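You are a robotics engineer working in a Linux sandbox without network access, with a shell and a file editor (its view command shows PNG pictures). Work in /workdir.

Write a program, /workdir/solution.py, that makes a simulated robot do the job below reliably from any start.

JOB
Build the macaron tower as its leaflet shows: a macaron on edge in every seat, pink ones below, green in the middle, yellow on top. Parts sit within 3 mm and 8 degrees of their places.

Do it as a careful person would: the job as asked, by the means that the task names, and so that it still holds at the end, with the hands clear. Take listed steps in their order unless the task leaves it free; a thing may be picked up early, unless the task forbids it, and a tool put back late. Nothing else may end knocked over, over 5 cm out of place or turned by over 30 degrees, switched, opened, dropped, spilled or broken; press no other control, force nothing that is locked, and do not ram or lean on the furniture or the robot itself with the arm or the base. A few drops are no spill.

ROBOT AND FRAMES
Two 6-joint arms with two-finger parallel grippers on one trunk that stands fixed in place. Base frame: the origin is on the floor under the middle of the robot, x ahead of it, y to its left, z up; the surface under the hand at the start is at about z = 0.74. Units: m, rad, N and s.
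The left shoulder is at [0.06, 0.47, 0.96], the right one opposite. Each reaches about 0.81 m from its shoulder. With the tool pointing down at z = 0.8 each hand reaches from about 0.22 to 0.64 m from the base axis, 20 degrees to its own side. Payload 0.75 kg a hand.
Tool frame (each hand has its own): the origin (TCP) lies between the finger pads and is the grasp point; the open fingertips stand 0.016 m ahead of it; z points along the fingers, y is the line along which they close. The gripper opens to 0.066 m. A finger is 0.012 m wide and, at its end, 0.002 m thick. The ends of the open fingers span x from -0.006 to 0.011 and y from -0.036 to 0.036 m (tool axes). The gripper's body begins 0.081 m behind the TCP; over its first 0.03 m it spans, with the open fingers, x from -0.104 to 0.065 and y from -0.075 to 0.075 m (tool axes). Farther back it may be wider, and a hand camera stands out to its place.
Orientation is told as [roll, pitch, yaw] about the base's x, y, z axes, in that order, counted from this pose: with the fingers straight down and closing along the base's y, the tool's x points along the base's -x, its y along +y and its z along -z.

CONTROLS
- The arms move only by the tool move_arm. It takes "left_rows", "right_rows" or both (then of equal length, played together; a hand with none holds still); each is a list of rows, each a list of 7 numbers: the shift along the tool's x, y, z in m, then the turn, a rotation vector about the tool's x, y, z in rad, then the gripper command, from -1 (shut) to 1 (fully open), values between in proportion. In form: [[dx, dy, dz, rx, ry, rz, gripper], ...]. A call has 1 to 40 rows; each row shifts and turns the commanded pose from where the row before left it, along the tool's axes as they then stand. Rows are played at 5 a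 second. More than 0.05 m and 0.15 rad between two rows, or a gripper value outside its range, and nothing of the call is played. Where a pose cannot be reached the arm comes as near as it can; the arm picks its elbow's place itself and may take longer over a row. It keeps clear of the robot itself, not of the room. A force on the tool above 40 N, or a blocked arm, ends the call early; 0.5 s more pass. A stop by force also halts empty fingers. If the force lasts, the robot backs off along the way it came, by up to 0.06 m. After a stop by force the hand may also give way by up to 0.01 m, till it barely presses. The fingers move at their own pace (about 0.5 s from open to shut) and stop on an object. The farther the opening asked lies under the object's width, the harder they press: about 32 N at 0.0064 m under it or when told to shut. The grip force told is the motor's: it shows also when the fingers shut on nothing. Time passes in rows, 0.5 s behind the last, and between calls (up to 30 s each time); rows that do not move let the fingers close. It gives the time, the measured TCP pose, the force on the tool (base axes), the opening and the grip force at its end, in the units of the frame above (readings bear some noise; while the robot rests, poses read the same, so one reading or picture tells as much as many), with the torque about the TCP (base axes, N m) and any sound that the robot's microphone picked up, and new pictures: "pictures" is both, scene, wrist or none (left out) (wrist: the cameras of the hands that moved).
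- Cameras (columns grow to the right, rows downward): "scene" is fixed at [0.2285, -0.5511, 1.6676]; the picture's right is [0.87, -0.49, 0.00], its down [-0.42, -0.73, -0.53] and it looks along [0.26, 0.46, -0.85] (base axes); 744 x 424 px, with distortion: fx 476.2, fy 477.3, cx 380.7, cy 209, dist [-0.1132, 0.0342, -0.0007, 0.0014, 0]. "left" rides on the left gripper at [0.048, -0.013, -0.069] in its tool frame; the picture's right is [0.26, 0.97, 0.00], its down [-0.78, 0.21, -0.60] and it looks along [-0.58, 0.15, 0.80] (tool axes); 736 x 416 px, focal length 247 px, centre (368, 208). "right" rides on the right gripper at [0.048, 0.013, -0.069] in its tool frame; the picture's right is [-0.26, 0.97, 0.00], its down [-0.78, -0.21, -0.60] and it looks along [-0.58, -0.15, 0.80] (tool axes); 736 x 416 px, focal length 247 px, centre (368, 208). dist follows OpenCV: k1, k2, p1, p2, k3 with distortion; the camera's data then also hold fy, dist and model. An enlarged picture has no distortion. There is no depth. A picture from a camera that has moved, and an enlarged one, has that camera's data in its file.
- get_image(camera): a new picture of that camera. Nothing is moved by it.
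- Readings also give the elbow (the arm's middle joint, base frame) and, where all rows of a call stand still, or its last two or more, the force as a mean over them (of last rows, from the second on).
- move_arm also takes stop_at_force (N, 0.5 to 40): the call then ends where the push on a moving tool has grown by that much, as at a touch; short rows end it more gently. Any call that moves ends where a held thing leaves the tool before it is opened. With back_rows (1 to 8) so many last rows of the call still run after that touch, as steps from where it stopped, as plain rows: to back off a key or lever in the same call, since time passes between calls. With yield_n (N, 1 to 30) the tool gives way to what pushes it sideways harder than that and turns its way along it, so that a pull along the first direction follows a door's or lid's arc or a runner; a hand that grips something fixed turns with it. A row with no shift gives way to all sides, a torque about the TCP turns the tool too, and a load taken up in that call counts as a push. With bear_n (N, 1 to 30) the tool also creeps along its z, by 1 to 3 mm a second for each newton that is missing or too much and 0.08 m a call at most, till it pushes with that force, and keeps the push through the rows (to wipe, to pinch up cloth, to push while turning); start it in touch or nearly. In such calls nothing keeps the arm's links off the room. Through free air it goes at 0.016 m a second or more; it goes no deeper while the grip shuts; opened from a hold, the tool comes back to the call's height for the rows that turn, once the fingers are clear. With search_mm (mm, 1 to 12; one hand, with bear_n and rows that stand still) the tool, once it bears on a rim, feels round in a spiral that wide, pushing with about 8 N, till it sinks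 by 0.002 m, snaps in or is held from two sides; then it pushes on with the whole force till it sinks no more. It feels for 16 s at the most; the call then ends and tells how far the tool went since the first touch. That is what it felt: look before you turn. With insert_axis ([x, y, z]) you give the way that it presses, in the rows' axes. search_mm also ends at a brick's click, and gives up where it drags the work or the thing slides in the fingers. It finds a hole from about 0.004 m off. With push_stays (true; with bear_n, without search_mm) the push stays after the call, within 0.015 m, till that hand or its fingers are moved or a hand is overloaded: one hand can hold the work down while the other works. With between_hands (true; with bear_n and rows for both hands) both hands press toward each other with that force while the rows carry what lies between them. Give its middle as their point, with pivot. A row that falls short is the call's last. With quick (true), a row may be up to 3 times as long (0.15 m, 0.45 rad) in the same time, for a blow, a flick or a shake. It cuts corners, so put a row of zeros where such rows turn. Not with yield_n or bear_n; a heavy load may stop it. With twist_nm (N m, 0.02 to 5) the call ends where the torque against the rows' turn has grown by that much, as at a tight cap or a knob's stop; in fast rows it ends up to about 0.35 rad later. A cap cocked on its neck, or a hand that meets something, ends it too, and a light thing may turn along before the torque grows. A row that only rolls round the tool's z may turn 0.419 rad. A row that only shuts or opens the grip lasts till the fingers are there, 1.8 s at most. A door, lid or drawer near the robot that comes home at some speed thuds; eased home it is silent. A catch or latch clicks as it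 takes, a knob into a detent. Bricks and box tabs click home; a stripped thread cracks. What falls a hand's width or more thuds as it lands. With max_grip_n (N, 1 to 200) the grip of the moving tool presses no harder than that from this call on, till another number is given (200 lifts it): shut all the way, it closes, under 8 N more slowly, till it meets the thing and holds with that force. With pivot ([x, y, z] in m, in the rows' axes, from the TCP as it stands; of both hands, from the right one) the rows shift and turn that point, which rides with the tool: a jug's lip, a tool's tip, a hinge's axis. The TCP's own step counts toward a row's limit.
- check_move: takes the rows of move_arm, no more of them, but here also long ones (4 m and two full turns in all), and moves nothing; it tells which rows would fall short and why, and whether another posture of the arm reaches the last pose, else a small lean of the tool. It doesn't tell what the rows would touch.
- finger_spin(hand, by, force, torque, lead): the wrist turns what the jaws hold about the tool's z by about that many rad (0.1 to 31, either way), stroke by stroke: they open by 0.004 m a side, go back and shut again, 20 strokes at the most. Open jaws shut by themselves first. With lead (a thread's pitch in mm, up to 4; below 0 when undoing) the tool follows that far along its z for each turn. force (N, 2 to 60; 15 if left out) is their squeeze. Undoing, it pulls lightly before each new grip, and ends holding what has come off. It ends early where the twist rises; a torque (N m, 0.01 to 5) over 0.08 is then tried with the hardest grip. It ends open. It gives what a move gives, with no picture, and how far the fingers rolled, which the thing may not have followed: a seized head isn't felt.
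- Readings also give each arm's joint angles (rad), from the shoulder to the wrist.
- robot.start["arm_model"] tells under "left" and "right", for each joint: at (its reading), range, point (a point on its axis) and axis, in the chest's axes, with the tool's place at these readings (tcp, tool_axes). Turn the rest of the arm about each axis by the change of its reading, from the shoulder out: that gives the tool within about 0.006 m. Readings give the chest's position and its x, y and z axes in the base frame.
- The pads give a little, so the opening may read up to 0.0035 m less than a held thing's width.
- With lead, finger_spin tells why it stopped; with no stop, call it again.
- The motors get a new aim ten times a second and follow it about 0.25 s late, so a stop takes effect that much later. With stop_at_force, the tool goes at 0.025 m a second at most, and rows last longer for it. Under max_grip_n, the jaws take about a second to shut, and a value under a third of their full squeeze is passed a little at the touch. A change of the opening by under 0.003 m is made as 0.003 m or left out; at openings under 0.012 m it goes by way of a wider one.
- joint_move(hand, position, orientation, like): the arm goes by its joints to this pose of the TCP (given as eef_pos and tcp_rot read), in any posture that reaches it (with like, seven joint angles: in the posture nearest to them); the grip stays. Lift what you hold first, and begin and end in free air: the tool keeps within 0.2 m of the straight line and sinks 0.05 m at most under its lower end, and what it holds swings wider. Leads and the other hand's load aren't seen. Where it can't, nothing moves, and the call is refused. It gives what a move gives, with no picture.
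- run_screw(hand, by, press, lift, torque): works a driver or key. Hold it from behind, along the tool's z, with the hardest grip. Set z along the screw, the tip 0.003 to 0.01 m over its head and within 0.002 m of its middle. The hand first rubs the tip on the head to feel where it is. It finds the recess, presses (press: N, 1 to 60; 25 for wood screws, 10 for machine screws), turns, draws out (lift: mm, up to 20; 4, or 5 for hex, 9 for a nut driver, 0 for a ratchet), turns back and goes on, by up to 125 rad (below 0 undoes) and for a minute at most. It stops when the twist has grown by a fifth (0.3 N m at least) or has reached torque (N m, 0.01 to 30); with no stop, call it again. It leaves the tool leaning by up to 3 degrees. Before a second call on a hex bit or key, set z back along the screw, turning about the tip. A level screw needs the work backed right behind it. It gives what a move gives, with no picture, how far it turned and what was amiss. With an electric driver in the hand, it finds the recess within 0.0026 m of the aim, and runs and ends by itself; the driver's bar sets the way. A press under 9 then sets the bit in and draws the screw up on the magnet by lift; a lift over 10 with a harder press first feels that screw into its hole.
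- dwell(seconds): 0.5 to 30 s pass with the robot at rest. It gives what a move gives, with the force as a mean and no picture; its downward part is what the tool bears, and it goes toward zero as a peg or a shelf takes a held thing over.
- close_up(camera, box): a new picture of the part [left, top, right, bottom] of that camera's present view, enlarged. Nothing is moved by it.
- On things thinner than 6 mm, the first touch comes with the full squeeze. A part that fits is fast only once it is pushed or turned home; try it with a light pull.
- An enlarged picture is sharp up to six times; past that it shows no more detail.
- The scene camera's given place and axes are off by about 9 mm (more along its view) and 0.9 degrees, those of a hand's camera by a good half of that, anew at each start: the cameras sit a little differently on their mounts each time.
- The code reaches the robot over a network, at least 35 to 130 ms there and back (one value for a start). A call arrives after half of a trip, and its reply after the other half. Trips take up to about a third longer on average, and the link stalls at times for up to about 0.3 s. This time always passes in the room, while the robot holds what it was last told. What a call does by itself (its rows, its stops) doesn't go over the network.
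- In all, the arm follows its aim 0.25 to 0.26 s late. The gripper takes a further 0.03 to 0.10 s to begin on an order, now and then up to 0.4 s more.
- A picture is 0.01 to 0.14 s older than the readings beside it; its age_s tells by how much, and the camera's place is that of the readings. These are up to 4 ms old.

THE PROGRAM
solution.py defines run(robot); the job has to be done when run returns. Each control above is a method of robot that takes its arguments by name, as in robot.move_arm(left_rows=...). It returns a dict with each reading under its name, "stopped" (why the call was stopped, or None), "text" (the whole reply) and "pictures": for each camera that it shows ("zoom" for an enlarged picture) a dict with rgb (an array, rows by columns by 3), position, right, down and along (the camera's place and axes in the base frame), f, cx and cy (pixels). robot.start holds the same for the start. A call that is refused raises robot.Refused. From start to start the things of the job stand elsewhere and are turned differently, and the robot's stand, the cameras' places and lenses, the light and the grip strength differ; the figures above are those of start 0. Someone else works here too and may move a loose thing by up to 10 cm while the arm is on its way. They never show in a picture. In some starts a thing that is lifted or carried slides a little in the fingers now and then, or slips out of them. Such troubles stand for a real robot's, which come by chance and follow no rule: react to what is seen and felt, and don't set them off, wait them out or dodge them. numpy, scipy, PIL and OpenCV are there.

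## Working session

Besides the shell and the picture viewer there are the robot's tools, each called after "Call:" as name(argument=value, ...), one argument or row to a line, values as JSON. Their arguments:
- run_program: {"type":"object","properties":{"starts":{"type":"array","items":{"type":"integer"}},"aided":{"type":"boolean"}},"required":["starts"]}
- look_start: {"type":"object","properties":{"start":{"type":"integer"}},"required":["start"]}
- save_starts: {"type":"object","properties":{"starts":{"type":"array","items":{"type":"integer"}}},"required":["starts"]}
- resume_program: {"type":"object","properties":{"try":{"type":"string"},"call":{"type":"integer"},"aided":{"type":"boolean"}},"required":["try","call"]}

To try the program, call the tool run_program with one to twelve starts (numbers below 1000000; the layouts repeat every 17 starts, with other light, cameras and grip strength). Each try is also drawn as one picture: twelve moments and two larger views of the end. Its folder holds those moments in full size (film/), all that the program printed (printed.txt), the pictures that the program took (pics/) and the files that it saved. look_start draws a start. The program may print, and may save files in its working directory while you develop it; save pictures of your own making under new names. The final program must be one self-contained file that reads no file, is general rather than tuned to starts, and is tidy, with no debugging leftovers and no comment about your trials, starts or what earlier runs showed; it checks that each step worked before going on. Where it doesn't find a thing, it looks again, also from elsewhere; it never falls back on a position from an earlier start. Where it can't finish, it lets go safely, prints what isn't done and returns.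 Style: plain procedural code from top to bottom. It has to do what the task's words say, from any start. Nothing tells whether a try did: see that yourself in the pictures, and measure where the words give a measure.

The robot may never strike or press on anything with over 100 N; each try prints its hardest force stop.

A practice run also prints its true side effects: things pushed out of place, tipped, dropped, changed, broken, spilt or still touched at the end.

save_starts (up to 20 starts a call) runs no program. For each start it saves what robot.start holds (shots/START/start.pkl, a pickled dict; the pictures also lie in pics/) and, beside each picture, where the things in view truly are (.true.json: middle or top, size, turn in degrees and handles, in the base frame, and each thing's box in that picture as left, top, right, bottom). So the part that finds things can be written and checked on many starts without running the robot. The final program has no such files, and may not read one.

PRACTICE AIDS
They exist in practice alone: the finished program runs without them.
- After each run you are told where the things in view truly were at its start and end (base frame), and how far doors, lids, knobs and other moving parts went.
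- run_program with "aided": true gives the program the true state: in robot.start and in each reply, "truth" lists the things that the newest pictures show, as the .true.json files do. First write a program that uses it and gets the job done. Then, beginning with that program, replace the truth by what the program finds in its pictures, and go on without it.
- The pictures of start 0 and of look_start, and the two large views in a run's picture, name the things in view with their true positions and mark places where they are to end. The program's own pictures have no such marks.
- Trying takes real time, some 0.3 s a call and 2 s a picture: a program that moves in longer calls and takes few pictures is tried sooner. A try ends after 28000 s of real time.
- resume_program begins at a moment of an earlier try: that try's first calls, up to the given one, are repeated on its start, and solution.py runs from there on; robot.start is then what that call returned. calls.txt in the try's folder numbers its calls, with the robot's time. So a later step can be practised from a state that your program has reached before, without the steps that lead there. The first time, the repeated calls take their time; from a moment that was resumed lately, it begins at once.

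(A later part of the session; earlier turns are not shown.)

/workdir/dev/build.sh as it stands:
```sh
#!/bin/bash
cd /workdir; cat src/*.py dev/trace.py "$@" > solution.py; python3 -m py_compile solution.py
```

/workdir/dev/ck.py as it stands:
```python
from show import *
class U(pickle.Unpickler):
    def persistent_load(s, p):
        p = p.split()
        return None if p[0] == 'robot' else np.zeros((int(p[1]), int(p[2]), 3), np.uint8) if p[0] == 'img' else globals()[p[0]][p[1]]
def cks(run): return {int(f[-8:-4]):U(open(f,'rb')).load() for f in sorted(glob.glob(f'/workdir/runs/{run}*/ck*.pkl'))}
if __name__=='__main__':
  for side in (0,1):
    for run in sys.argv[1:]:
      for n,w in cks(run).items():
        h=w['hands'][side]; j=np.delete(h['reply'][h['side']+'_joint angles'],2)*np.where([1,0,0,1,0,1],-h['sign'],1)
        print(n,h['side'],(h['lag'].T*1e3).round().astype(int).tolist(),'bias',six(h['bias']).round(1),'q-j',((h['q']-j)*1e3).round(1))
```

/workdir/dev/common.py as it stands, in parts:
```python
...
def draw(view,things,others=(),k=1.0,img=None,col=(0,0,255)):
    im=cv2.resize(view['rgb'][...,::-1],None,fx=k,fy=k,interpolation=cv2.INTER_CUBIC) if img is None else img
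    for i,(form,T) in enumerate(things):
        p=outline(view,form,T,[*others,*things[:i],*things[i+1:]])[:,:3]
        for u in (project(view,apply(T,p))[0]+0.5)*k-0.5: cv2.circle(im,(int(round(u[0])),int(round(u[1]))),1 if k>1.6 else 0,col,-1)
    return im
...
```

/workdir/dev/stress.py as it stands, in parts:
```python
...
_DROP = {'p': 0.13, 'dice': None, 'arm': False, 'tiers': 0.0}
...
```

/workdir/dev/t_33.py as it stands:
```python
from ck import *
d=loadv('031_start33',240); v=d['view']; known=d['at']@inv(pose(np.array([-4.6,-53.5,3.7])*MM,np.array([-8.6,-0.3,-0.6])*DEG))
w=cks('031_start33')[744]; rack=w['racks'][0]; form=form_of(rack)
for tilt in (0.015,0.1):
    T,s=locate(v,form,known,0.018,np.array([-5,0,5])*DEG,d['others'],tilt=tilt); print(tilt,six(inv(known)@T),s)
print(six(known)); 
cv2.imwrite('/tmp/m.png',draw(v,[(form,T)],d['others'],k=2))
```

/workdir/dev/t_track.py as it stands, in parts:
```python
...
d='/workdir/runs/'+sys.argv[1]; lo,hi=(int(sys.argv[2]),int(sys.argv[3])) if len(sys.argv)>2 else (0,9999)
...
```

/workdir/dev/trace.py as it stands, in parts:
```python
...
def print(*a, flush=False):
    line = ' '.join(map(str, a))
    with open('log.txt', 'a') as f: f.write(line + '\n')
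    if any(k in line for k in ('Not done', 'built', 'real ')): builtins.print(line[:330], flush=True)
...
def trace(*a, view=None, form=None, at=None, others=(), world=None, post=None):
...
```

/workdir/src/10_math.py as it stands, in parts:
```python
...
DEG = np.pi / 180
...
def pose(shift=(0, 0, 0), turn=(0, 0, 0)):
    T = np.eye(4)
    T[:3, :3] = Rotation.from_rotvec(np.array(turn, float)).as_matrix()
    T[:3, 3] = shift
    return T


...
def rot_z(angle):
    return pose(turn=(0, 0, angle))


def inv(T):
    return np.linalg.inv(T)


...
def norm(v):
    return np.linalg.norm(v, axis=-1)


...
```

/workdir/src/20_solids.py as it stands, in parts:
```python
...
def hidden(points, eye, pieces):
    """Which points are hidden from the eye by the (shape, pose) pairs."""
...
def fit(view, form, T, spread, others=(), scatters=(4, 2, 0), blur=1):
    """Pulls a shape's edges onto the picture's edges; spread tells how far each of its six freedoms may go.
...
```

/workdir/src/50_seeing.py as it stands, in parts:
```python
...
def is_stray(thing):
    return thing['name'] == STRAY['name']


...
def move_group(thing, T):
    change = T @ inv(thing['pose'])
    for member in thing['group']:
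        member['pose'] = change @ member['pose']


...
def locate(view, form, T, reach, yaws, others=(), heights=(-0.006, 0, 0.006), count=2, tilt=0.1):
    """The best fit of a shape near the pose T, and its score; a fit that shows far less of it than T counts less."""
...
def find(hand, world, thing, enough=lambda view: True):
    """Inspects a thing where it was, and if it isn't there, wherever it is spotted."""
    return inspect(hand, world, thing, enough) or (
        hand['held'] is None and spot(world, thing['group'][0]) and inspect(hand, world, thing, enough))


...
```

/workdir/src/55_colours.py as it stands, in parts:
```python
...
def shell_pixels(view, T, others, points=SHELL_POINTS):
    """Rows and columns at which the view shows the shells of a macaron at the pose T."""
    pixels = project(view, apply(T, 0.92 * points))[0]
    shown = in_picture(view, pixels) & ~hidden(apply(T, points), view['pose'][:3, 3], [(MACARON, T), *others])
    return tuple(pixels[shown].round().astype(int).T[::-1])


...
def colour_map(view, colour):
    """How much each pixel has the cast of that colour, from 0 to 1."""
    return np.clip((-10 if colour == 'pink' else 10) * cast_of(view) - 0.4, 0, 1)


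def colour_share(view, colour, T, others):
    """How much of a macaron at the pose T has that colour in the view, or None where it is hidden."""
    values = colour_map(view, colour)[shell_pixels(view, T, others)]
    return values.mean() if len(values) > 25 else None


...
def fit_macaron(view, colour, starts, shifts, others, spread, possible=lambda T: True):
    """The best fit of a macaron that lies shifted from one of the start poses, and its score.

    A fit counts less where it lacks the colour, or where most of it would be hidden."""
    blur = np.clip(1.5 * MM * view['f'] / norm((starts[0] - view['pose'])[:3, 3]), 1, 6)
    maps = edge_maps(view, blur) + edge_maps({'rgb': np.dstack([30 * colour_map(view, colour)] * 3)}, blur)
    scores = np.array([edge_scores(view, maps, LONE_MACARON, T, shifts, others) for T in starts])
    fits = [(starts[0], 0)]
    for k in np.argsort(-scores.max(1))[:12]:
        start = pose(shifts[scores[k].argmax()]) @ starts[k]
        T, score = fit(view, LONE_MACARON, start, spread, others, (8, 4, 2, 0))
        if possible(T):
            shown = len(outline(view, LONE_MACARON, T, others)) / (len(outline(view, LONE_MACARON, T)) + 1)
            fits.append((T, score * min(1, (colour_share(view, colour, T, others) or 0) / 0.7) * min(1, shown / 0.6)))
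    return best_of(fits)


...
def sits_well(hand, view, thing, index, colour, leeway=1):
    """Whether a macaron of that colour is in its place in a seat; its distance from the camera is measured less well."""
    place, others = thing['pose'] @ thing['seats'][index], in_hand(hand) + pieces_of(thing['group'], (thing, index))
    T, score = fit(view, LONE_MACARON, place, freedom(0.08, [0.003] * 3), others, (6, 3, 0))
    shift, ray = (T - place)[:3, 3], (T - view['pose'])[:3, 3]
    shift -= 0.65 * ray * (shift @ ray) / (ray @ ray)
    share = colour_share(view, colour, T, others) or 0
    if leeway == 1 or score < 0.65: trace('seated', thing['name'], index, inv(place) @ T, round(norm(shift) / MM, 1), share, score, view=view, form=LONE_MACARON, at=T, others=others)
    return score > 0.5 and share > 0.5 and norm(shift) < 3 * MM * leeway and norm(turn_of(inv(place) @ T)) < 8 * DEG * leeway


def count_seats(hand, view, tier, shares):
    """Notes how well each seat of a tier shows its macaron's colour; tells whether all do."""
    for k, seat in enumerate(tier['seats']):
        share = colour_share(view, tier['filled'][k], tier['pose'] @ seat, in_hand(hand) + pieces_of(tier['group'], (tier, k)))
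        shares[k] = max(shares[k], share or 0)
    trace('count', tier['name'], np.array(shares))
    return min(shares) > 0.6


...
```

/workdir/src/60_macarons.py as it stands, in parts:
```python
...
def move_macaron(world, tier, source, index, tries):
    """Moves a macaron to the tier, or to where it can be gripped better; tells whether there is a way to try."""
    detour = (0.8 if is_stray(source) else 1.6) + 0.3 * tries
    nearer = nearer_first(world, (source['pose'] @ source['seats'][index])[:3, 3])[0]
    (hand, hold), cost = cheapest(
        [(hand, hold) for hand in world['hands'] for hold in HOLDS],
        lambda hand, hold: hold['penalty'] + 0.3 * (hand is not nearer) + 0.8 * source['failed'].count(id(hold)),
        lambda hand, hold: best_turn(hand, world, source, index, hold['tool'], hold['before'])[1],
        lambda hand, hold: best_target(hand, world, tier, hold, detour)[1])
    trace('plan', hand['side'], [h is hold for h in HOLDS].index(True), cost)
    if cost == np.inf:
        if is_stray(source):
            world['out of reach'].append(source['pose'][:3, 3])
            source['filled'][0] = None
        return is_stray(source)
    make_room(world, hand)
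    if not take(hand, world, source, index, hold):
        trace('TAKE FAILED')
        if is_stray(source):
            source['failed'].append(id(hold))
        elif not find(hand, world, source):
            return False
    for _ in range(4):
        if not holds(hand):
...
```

View /tmp/m.png

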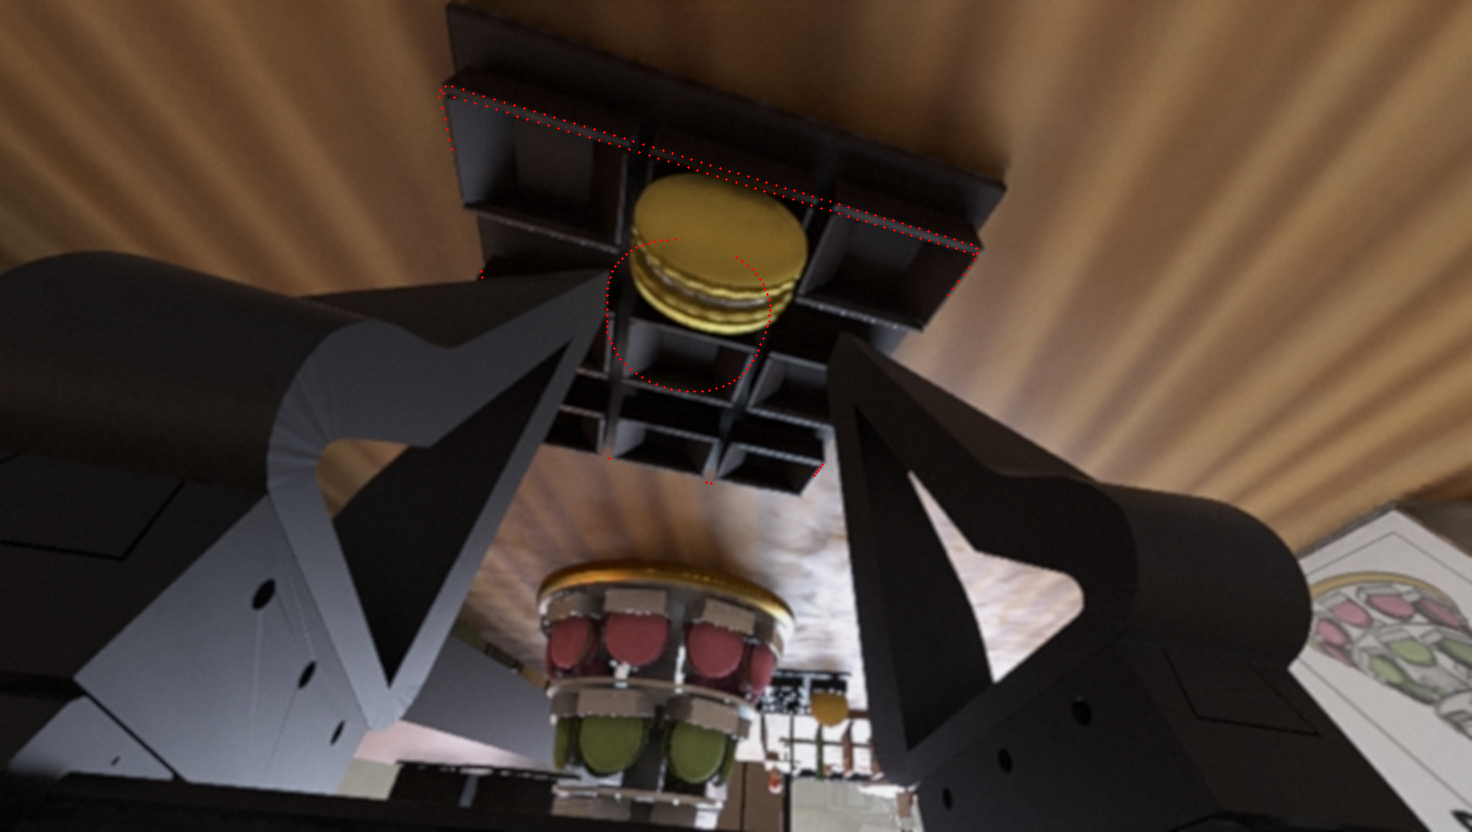

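```bash
cd /workdir/dev && cat >> t_33.py <<'EOF'
for tilt in (0.015,0.03,0.1):
    T,s=fit(v,form,known,[0.02]*3+[tilt,tilt,0.1],d['others'],(6,4,2,0)); print('from known',tilt,six(inv(known)@T),s)
    for c in (3,4,6):
        T,s=locate(v,form,known,0.018,np.array([-5,0,5])*DEG,d['others'],tilt=tilt,count=c); print(tilt,c,six(inv(known)@T),s)
cv2.imwrite('/tmp/m.png',draw(v,[(form,known)],d['others'],k=1.5))
EOF
python3 t_33.py; cat t_track.py
```

```text
0.015 [ -3.838 -10.014  12.326  -0.489  -0.111  -0.611] 0.42521070394864174
0.1 [ -1.006 -11.838   4.039   2.594  -4.158   1.42 ] 0.4352116092757505
[419.926 316.91  740.057   0.032   0.035 -21.393]
from known 0.015 [-0.902  2.928  0.283  0.027 -0.65  -0.585] 0.35708653807470825
0.015 3 [ -3.838 -10.014  12.326  -0.489  -0.111  -0.611] 0.42521070394864174
0.015 4 [ -3.838 -10.014  12.326  -0.489  -0.111  -0.611] 0.42521070394864174
0.015 6 [ -3.838 -10.014  12.326  -0.489  -0.111  -0.611] 0.42521070394864174
from known 0.03 [-0.873  2.929  0.357 -0.015 -0.706 -0.568] 0.35757782267197624
0.03 3 [-3.893 -9.994 12.566 -0.634 -0.02  -0.665] 0.4226916792013304
0.03 4 [-3.893 -9.994 12.566 -0.634 -0.02  -0.665] 0.4226916792013304
0.03 6 [-3.893 -9.994 12.566 -0.634 -0.02  -0.665] 0.4226916792013304
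from known 0.1 [-1.259  4.503 -0.212  1.516 -1.288 -1.321] 0.36730955491211104
0.1 3 [ -1.006 -11.838   4.039   2.594  -4.158   1.42 ] 0.4352116092757505
0.1 4 [ -1.006 -11.838   4.039   2.594  -4.158   1.42 ] 0.4352116092757505
0.1 6 [ -1.006 -11.838   4.039   2.594  -4.158   1.42 ] 0.4352116092757505
"""t_track.py RUN : changes of the true macaron set, view by view"""
import re,sys,glob,pickle,zlib,numpy as np
d='/workdir/runs/'+sys.argv[1]; lo,hi=(int(sys.argv[2]),int(sys.argv[3])) if len(sys.argv)>2 else (0,9999)
seen=[]
for l in open(d+'/log.txt'):
    m=re.search(r'^ *(\d+) .* (v\d+)$',l.strip('\n'))
    if not m: continue
    t=pickle.loads(zlib.decompress(open(f'{d}/{m[2]}.pkl','rb').read()))['truth'] or []
    for x in t:
        if x['name']!='macaron': continue
        c=np.array(x['centre']); tl=min(x['tilt'],180-x['tilt'])
        normal=(abs(c[2]-0.768)<0.0015 and tl>86) or (76<tl<84) or c[2]>0.8 and tl>60
        if not normal and not any(np.linalg.norm(c-p)<0.003 and abs(tl-q)<8 for p,q in seen):
            seen.append((c,tl))
            if lo<=int(m[1])<=hi: print(m[1],m[2],c,tl,'|',l[11:50])
```

```bash
cd /workdir && python3 - <<'EOF'
p='/workdir/src/55_colours.py'; s=open(p).read()
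s=s.replace('''    """How much of a macaron at the pose T has that colour in the view, or None where it is hidden."""
    values = colour_map(view, colour)[shell_pixels(view, T, others)]
    return values.mean() if len(values) > 25 else None
''','''    """How much of a macaron at the pose T has that colour in the view; glare hardly counts, and a hidden one has none."""
    pixels = shell_pixels(view, T, others)
    weights = np.where(view['rgb'][pixels].max(1) < 245, 1, 0.15)
    return np.average(colour_map(view, colour)[pixels], weights=weights) if len(weights) > 25 else 0
''')
s=s.replace("min(1, (colour_share(view, colour, T, others) or 0) / 0.7)","min(1, colour_share(view, colour, T, others) / 0.7)")
s=s.replace("    share = colour_share(view, colour, T, others) or 0\n","    share = colour_share(view, colour, T, others)\n")
s=s.replace("if leeway == 1 or score < 0.65: trace(","if leeway == 1 or score < 0.65 or share < 0.7: trace(")
s=s.replace('''    return score > 0.5 and share > 0.5 and norm(shift)''','''    there = score > (0.5 if share > 0.5 else 0.67)
    return there and norm(shift)''')
s=s.replace("max(shares[k], share or 0)","max(shares[k], share)")
open(p,'w').write(s)
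p='/workdir/src/60_macarons.py'; s=open(p).read()
s=s.replace("0.8 * source['failed'].count(id(hold)),","0.5 * source['failed'].count((index, id(hold))),")
s=s.replace('''        if is_stray(source):
            source['failed'].append(id(hold))
        elif not find(hand, world, source):
            return False
''','''        source['failed'].append((index, id(hold)))
        if not (is_stray(source) or find(hand, world, source)):
            return False
''')
open(p,'w').write(s)
EOF
ls runs | tr '\n' ' '; echo; for r in runs/02[2-9]* runs/03*; do [ -f $r/log.txt ] && awk -v r=$r '/ (column|slid|off|watch) /{last=$1} /MOVED/{ if ($0 ~ /0\.7[678][0-9]?\].*-> .*0\.7[678][0-9]?\]/ && ($1-last>12 || $1<last)) print r, $0} /left the tool/{print r, substr($0,1,70)}' $r/log.txt; done | cut -c6-150
```

```text
002_start1 003_start3 004_start2 005_start3 006_start3 007_start3 008_start3 009_start2 010_start4 010_start5 011_start4 012_start4 013_start4 014_start4 015_start4 016_start4 017_start4 018_start4 019_start1 019_start2 019_start3 019_start4 019_start5 019_start6 020_start4 021_start0 021_start1 021_start2 021_start3 022_start10 022_start11 022_start12 022_start13 022_start14 022_start15 022_start4 022_start5 022_start6 022_start7 022_start8 022_start9 023_start10 023_start14 023_start7 023_start9 024_start14 024_start15 024_start7 024_start9 025_start17 025_start18 025_start19 025_start20 025_start21 025_start22 025_start23 025_start24 026_start19 027_start19 028_start23 029_start23 030_start25 030_start26 030_start27 030_start28 030_start29 030_start30 030_start31 030_start32 031_start33 031_start34 031_start35 031_start36 031_start37 031_start38 031_start39 031_start40 031_start41 031_start42 031_start43 031_start44 
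022_start10   43      MOVED tower base [0.477, 0.12, 0.78] 102.0 -> [0.353, 0.046, 0.78] 99.0 0
022_start10  318      MOVED middle tier [0.794, 0.399, 0.774] 94.0 -> [0.79, 0.398, 0.775] 94.0 1
022_start11   47      MOVED tower base [0.505, 0.0, 0.78] 168.0 -> [0.358, -0.014, 0.78] 163.0 0
022_start11  361      MOVED middle tier [0.746, 0.309, 0.774] -175.0 -> [0.739, 0.311, 0.775] -175.0 1
022_start12   48      MOVED tower base [0.42, 0.065, 0.78] 20.0 -> [0.347, 0.012, 0.78] 22.0 0
022_start13   48      MOVED tower base [0.569, 0.046, 0.78] 4.0 -> [0.416, 0.024, 0.78] 8.0 0
022_start13   49      MOVED tower base [0.416, 0.024, 0.78] 8.0 -> [0.363, 0.01, 0.78] 8.0 0
022_start13  315      MOVED middle tier [0.695, 0.317, 0.774] -88.0 -> [0.648, 0.265, 0.774] -87.0 0
022_start14   38      MOVED tower base [0.513, 0.128, 0.78] -105.0 -> [0.353, 0.083, 0.78] -106.0 0
022_start14  480      MOVED top tier [0.613, -0.158, 0.779] 1.0 -> [0.677, -0.197, 0.779] 1.0 0
022_start14  596 1142s !!! stopped in row 1 (right hand): the held thing left the 
022_start15   53      MOVED tower base [0.498, 0.001, 0.78] -79.0 -> [0.349, -0.008, 0.78] -78.0 0
022_start15  341      MOVED middle tier [0.626, 0.284, 0.774] 35.0 -> [0.62, 0.286, 0.775] 35.0 1
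022_start15  445  826s !!! stopped in row 7 (left hand): the held thing left the t
022_start4   48      MOVED tower base [0.535, 0.028, 0.78] 102.0 -> [0.369, 0.013, 0.78] 111.0 0
022_start4   49      MOVED tower base [0.369, 0.013, 0.78] 111.0 -> [0.352, 0.007, 0.78] 110.0 0
022_start4  350      MOVED middle tier [0.739, 0.259, 0.774] 90.0 -> [0.735, 0.261, 0.776] 90.0 1
022_start5   43      MOVED tower base [0.422, 0.065, 0.78] 63.0 -> [0.341, 0.006, 0.78] 58.0 0
022_start6   44      MOVED tower base [0.556, -0.035, 0.78] 112.0 -> [0.394, -0.012, 0.78] 113.0 0
022_start6   45      MOVED tower base [0.394, -0.012, 0.78] 113.0 -> [0.355, 0.001, 0.78] 113.0 0
022_start7   42      MOVED tower base [0.413, -0.109, 0.78] 168.0 -> [0.342, -0.023, 0.78] 173.0 0
022_start7   58      MOVED tower base [0.336, -0.019, 0.78] 173.0 -> [0.346, -0.106, 0.78] 172.0 0
022_start8   41      MOVED tower base [0.371, -0.058, 0.78] -94.0 -> [0.352, -0.015, 0.78] -94.0 0
022_start9   38      MOVED tower base [0.606, 0.098, 0.78] 168.0 -> [0.431, 0.092, 0.78] 177.0 0
022_start9   39      MOVED tower base [0.431, 0.092, 0.78] 177.0 -> [0.349, 0.081, 0.78] 177.0 0
022_start9  337      MOVED middle tier [0.758, 0.411, 0.775] -95.0 -> [0.753, 0.412, 0.776] -95.0 1
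022_start9  460  870s !!! stopped in row 8 (right hand): the held thing left the 
023_start10   42      MOVED tower base [0.477, 0.12, 0.78] 102.0 -> [0.348, 0.045, 0.78] 99.0 0
023_start14   49      MOVED tower base [0.513, 0.128, 0.78] -105.0 -> [0.344, 0.076, 0.78] -109.0 0
023_start14  500      MOVED tower base [0.343, 0.084, 0.78] -110.0 -> [0.344, 0.088, 0.78] -110.0 0
023_start14  501      MOVED tower base [0.344, 0.088, 0.78] -110.0 -> [0.34, 0.096, 0.78] -108.0 0
023_start14  507      MOVED tower base [0.338, 0.098, 0.78] -108.0 -> [0.336, 0.102, 0.78] -108.0 0
023_start14  521      MOVED tower base [0.332, 0.106, 0.78] -108.0 -> [0.319, 0.101, 0.78] -109.0 0
023_start14  529      MOVED tower base [0.318, 0.102, 0.78] -109.0 -> [0.316, 0.108, 0.78] -110.0 0
023_start7   39      MOVED tower base [0.413, -0.109, 0.78] 168.0 -> [0.342, -0.015, 0.78] 171.0 0
023_start7  306  579s !!! stopped in row 3 (right hand): the held thing left the 
023_start9   42      MOVED tower base [0.606, 0.098, 0.78] 168.0 -> [0.431, 0.086, 0.78] 178.0 0
023_start9   43      MOVED tower base [0.431, 0.086, 0.78] 178.0 -> [0.345, 0.07, 0.78] 178.0 0
024_start14   42      MOVED tower base [0.513, 0.128, 0.78] -105.0 -> [0.346, 0.078, 0.78] -110.0 0
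024_start15   44      MOVED tower base [0.498, 0.001, 0.78] -79.0 -> [0.345, -0.003, 0.78] -79.0 0
024_start7  601 1069s !!! stopped in row 3 (right hand): the held thing left the 
024_start9   42      MOVED tower base [0.606, 0.098, 0.78] 168.0 -> [0.435, 0.088, 0.78] 177.0 0
024_start9   43      MOVED tower base [0.435, 0.088, 0.78] 177.0 -> [0.347, 0.072, 0.78] 178.0 0
024_start9  583      MOVED middle tier [0.758, 0.409, 0.774] -95.0 -> [0.754, 0.41, 0.781] -95.0 1
025_start17   47      MOVED tower base [0.623, -0.095, 0.78] 93.0 -> [0.453, -0.067, 0.78] 96.0 0
025_start17   48      MOVED tower base [0.453, -0.067, 0.78] 96.0 -> [0.34, -0.038, 0.78] 97.0 0
025_start17  810 1534s !!! stopped in row 4 (right hand): the held thing left the 
025_start18   49      MOVED tower base [0.379, -0.075, 0.78] 71.0 -> [0.354, -0.025, 0.78] 69.0 0
025_start18  969 1554s !!! stopped in row 8 (right hand): the held thing left the 
025_start20  674      MOVED side wall [0.586, -0.498, 0.775] -90.0 -> [0.545, -0.498, 0.775] -90.0 0
025_start20  675      MOVED side wall [0.545, -0.498, 0.775] -90.0 -> [0.586, -0.498, 0.775] -90.0 0
025_start20  675      MOVED side wall [0.586, -0.498, 0.775] -90.0 -> [0.545, -0.498, 0.775] -90.0 0
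025_start20  676      MOVED side wall [0.545, -0.498, 0.775] -90.0 -> [0.586, -0.498, 0.775] -90.0 0
025_start20  676      MOVED side wall [0.586, -0.498, 0.775] -90.0 -> [0.545, -0.498, 0.775] -90.0 0
025_start20  677      MOVED side wall [0.545, -0.498, 0.775] -90.0 -> [0.586, -0.498, 0.775] -90.0 0
025_start20  677      MOVED side wall [0.586, -0.498, 0.775] -90.0 -> [0.545, -0.498, 0.775] -90.0 0
025_start20  678      MOVED side wall [0.545, -0.498, 0.775] -90.0 -> [0.586, -0.498, 0.775] -90.0 0
025_start20  686      MOVED side wall [0.586, -0.498, 0.775] -90.0 -> [0.545, -0.498, 0.775] -90.0 0
025_start20  687      MOVED side wall [0.545, -0.498, 0.775] -90.0 -> [0.586, -0.498, 0.775] -90.0 0
025_start20  687      MOVED side wall [0.586, -0.498, 0.775] -90.0 -> [0.545, -0.498, 0.775] -90.0 0
025_start20  688      MOVED side wall [0.545, -0.498, 0.775] -90.0 -> [0.586, -0.498, 0.775] -90.0 0
025_start20  688      MOVED side wall [0.586, -0.498, 0.775] -90.0 -> [0.545, -0.498, 0.775] -90.0 0
025_start20  689      MOVED side wall [0.545, -0.498, 0.775] -90.0 -> [0.586, -0.498, 0.775] -90.0 0
025_start20  702      MOVED side wall [0.586, -0.498, 0.775] -90.0 -> [0.545, -0.498, 0.775] -90.0 0
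025_start20  703      MOVED side wall [0.545, -0.498, 0.775] -90.0 -> [0.586, -0.498, 0.775] -90.0 0
025_start20  703      MOVED side wall [0.586, -0.498, 0.775] -90.0 -> [0.545, -0.498, 0.775] -90.0 0
025_start20  704      MOVED side wall [0.545, -0.498, 0.775] -90.0 -> [0.586, -0.498, 0.775] -90.0 0
025_start20  704      MOVED side wall [0.586, -0.498, 0.775] -90.0 -> [0.545, -0.498, 0.775] -90.0 0
025_start20  705      MOVED side wall [0.545, -0.498, 0.775] -90.0 -> [0.586, -0.498, 0.775] -90.0 0
025_start20  718      MOVED side wall [0.586, -0.498, 0.775] -90.0 -> [0.545, -0.498, 0.775] -90.0 0
025_start20  719      MOVED side wall [0.545, -0.498, 0.775] -90.0 -> [0.586, -0.498, 0.775] -90.0 0
025_start20  719      MOVED side wall [0.586, -0.498, 0.775] -90.0 -> [0.545, -0.498, 0.775] -90.0 0
025_start20  720      MOVED side wall [0.545, -0.498, 0.775] -90.0 -> [0.586, -0.498, 0.775] -90.0 0
025_start20  720      MOVED side wall [0.586, -0.498, 0.775] -90.0 -> [0.545, -0.498, 0.775] -90.0 0
025_start20  721      MOVED side wall [0.545, -0.498, 0.775] -90.0 -> [0.586, -0.498, 0.775] -90.0 0
025_start20  723      MOVED side wall [0.586, -0.498, 0.775] -90.0 -> [0.545, -0.498, 0.775] -90.0 0
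025_start20  724      MOVED side wall [0.545, -0.498, 0.775] -90.0 -> [0.586, -0.498, 0.775] -90.0 0
025_start20  724      MOVED side wall [0.586, -0.498, 0.775] -90.0 -> [0.545, -0.498, 0.775] -90.0 0
025_start20  725      MOVED side wall [0.545, -0.498, 0.775] -90.0 -> [0.586, -0.498, 0.775] -90.0 0
025_start20  725      MOVED side wall [0.586, -0.498, 0.775] -90.0 -> [0.545, -0.498, 0.775] -90.0 0
025_start20  726      MOVED chocolate fence [0.422, -0.498, 0.764] -90.0 -> [0.422, -0.564, 0.764] -90.0 0
025_start20  743      MOVED chocolate fence [0.422, -0.564, 0.764] -90.0 -> [0.422, -0.498, 0.764] -90.0 0
025_start20  744      MOVED chocolate fence [0.422, -0.498, 0.764] -90.0 -> [0.422, -0.432, 0.764] -90.0 0
025_start21   41      MOVED tower base [0.535, 0.028, 0.78] 102.0 -> [0.369, 0.011, 0.78] 109.0 0
025_start21   42      MOVED tower base [0.369, 0.011, 0.78] 109.0 -> [0.348, 0.006, 0.78] 109.0 0
025_start21  501  853s !!! stopped in row 4 (left hand): the held thing left the t
025_start21  521  882s !!! stopped in row 4 (left hand): the held thing left the t
025_start22   50      MOVED tower base [0.422, 0.065, 0.78] 63.0 -> [0.349, 0.014, 0.78] 60.0 0
025_start22  108  221s !!! stopped in row 3 (left hand): the held thing left the t
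025_start22  112  222s !!! stopped in row 1 (left hand): the held thing left the t
025_start23   43      MOVED tower base [0.555, -0.035, 0.78] 112.0 -> [0.386, -0.01, 0.78] 114.0 0
025_start23   44      MOVED tower base [0.386, -0.01, 0.78] 114.0 -> [0.346, 0.0, 0.78] 114.0 0
025_start23  322  560s !!! stopped in row 3 (right hand): the held thing left the 
025_start24   42      MOVED tower base [0.414, -0.11, 0.78] 168.0 -> [0.337, -0.011, 0.78] 171.0 0
029_start23  455      MOVED middle tier [0.776, 0.235, 0.774] -98.0 -> [0.733, 0.243, 0.775] -99.0 1
030_start25   42      MOVED tower base [0.371, -0.058, 0.78] -94.0 -> [0.352, -0.015, 0.78] -94.0 0
030_start26   43      MOVED tower base [0.606, 0.098, 0.78] 168.0 -> [0.439, 0.085, 0.78] 178.0 0
030_start26   44      MOVED tower base [0.439, 0.085, 0.78] 178.0 -> [0.357, 0.067, 0.78] 179.0 0
030_start26   44  129s !!! stopped in row 17 (left hand): the held thing left the 
030_start26   44  129s slid [-0.275 -0.03   0.   ] [-0.276 -0.027 -0.001] stopped 
030_start27   43      MOVED tower base [0.477, 0.12, 0.78] 102.0 -> [0.337, 0.037, 0.78] 97.0 0
030_start27  366      MOVED middle tier [0.794, 0.399, 0.774] 95.0 -> [0.749, 0.403, 0.775] 94.0 1
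030_start29   43      MOVED tower base [0.42, 0.065, 0.78] 20.0 -> [0.338, 0.018, 0.78] 21.0 0
030_start30   43      MOVED tower base [0.569, 0.046, 0.78] 4.0 -> [0.405, 0.022, 0.78] 10.0 0
030_start30   44      MOVED tower base [0.405, 0.022, 0.78] 10.0 -> [0.351, 0.009, 0.78] 10.0 0
030_start31   43      MOVED tower base [0.513, 0.128, 0.78] -105.0 -> [0.351, 0.08, 0.78] -109.0 0
030_start32   48      MOVED tower base [0.498, 0.0, 0.78] -79.0 -> [0.353, 0.006, 0.78] -79.0 0
031_start33   45      MOVED tower base [0.57, 0.062, 0.78] -16.0 -> [0.411, 0.028, 0.78] -20.0 0
031_start33   46      MOVED tower base [0.411, 0.028, 0.78] -20.0 -> [0.362, 0.014, 0.78] -20.0 0
031_start34   42      MOVED tower base [0.623, -0.096, 0.78] 93.0 -> [0.462, -0.065, 0.78] 96.0 0
031_start34   43      MOVED tower base [0.462, -0.065, 0.78] 96.0 -> [0.388, -0.037, 0.78] 94.0 0
031_start34   43  121s !!! stopped in row 22 (right hand): the held thing left the
031_start34   43  121s slid [-0.293  0.067  0.   ] [-0.277  0.063  0.002] stopped 
031_start35   55      MOVED tower base [0.379, -0.075, 0.78] 71.0 -> [0.355, -0.024, 0.78] 69.0 0
031_start37   42      MOVED tower base [0.512, -0.005, 0.78] -116.0 -> [0.356, -0.009, 0.78] -120.0 0
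031_start38   48      MOVED tower base [0.535, 0.028, 0.78] 102.0 -> [0.356, 0.008, 0.78] 109.0 0
031_start38   49      MOVED tower base [0.356, 0.008, 0.78] 109.0 -> [0.342, 0.005, 0.78] 109.0 0
031_start39   43      MOVED tower base [0.422, 0.065, 0.78] 63.0 -> [0.36, 0.02, 0.78] 60.0 0
031_start40   49      MOVED tower base [0.555, -0.035, 0.78] 112.0 -> [0.383, -0.01, 0.78] 114.0 0
031_start40   50      MOVED tower base [0.383, -0.01, 0.78] 114.0 -> [0.348, -0.002, 0.78] 114.0 0
031_start40  405      MOVED middle tier [0.777, 0.236, 0.774] -98.0 -> [0.733, 0.244, 0.776] -99.0 1
031_start42   42      MOVED tower base [0.371, -0.058, 0.78] -94.0 -> [0.353, -0.018, 0.78] -94.0 0
031_start43   49      MOVED tower base [0.606, 0.098, 0.78] 168.0 -> [0.435, 0.084, 0.78] 178.0 0
031_start43   50      MOVED tower base [0.435, 0.084, 0.78] 178.0 -> [0.351, 0.072, 0.78] 178.0 0
031_start44   50      MOVED tower base [0.477, 0.12, 0.78] 102.0 -> [0.346, 0.043, 0.78] 99.0 0
```

```bash
cd /workdir && cat dev/stress.py; cat dev/resume.sh; for s in 17 18 19 20 21 22 23 24; do echo == $s; grep -h "DROP\|built\|Not done" runs/025_start$s/log.txt | cut -c1-120; done
```

```text
# ---- development only: lets macarons go in mid-carry to try out the recovery
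_DROP = {'p': 0.13, 'dice': None, 'arm': False, 'tiers': 0.0}
_travel = travel
def travel(hand, T, height, speed=0.2):
    if _DROP['dice'] is None: _DROP['dice'] = np.random.default_rng(int(abs(hand['given'].sum() + hand['mount'].sum()) * 1e7) + _T['calls'])
    if hand['held'] is not None and hand.get('_tag') is not hand['taken']:
        hand['_tag'] = hand['taken']
        if hand['load'] is MACARON:
            _DROP['arm'] = not _DROP.get('just') and _DROP['dice'].random() < _DROP['p']
        else:
            _DROP['arm'] = not _DROP.get('tier', {}).get(id(hand['load'])) and _DROP['dice'].random() < _DROP['tiers']
            _DROP.setdefault('tier', {})[id(hand['load'])] = True
        _DROP['just'] = _DROP['arm']
    return _travel(hand, T, height, speed)
_play = play
def play(hand, poses, **options):
    if _DROP['arm'] and hand['held'] is not None and len(poses) > 8:
        _DROP['arm'] = False
        k = int(_DROP['dice'].integers(1, len(poses)))
        _play(hand, poses[:k]); grip = hand['grip']
        hand['grip'] = float(np.clip(2 * (hand['opening'] + 0.006) / FULL_OPENING - 1, -1, 1)); _play(hand, (poses[k:] + poses[-1:] * 3)[:3])
        trace('DROP', k, len(poses), tool_now(hand)[:3, 3])
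        hand['grip'] = grip; _play(hand, [hand['command']] * 3); hand['held'] = None
        return False
    return _play(hand, poses, **options)
#!/bin/bash
# resume.sh RUN CALL [extra files]
cd /workdir; R=$1; C=$2; shift 2
python3 -c "
import zlib,base64
print('_RESUME = (%d, %r)'%($C, base64.b64encode(zlib.compress(open('runs/$R/ck%04d.pkl'%$C,'rb').read()))))" > /tmp/resume_blob.py
dev/build.sh /tmp/resume_blob.py "$@"
== 17
 317  513s DROP 1 17 [ 0.51  -0.397  0.884] 
Not done: the pink macarons, the middle tier, the green macarons, the top tier, the yellow macarons.
== 18
 412  649s DROP 18 19 [ 0.4   -0.034  0.89 ] 
 839 1326s DROP 10 21 [ 0.472 -0.162  0.947] 
The tower is built.
== 19
 186  328s DROP 13 21 [0.448 0.072 0.889] 
 419  678s DROP 13 29 [ 0.422 -0.18   0.892] 
The tower is built.
== 20
 568  929s DROP 23 31 [ 0.358 -0.059  0.947] 
Not done: the green macarons, the top tier, the yellow macarons.
== 21
  66  162s DROP 4 13 [0.362 0.144 0.892] 
 211  406s DROP 13 15 [0.4   0.018 0.888] 
Not done: the green macarons, the top tier, the yellow macarons.
== 22
 190  353s DROP 14 17 [0.311 0.058 0.891] 
Not done: the pink macarons, the middle tier, the green macarons, the top tier, the yellow macarons.
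== 23
Not done: the middle tier, the green macarons, the top tier, the yellow macarons.
== 24
 232  380s DROP 15 19 [0.387 0.012 0.891] 
Not done: the pink macarons, the middle tier, the green macarons, the top tier, the yellow macarons.
```

```bash
cd /workdir && python3 - <<'EOF'
p='dev/stress.py'; s=open(p).read()
s=s.replace("'p': 0.13","'p': 0.09").replace("'tiers': 0.0","'tiers': 0.12, 'move': 0.045")
s+='''_home_in = home_in
def home_in(hand, world, thing, *a):
    if _DROP['dice'] is not None and not is_stray(thing) and not _DROP.get('moved') and _DROP['dice'].random() < _DROP['move'] * (3 if thing['name'] != 'rack' and hand['held'] is None else 1):
        for _ in range(50):
            az, r, yaw = _DROP['dice'].uniform([0, 0.04, -0.3], [6.283, 0.1, 0.3])
            P = pose((r * np.cos(az), r * np.sin(az), 0)) @ thing['pose'] @ rot_z(yaw * _DROP['dice'].integers(2))
            if P[0, 3] > 0.32 and norm((P[:3, 3] - hand['shoulder'])[:2]) < max(0.55, norm((thing['pose'][:3, 3] - hand['shoulder'])[:2])):
                trace('BELIEF SHIFT', thing['name'], inv(thing['pose']) @ P); move_group(thing, P); _DROP['moved'] = True
                break
    else: _DROP['moved'] = False
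    return _home_in(hand, world, thing, *a)
'''
open(p,'w').write(s)
EOF
dev/build.sh dev/stress.py
```

```text
(no output)
```

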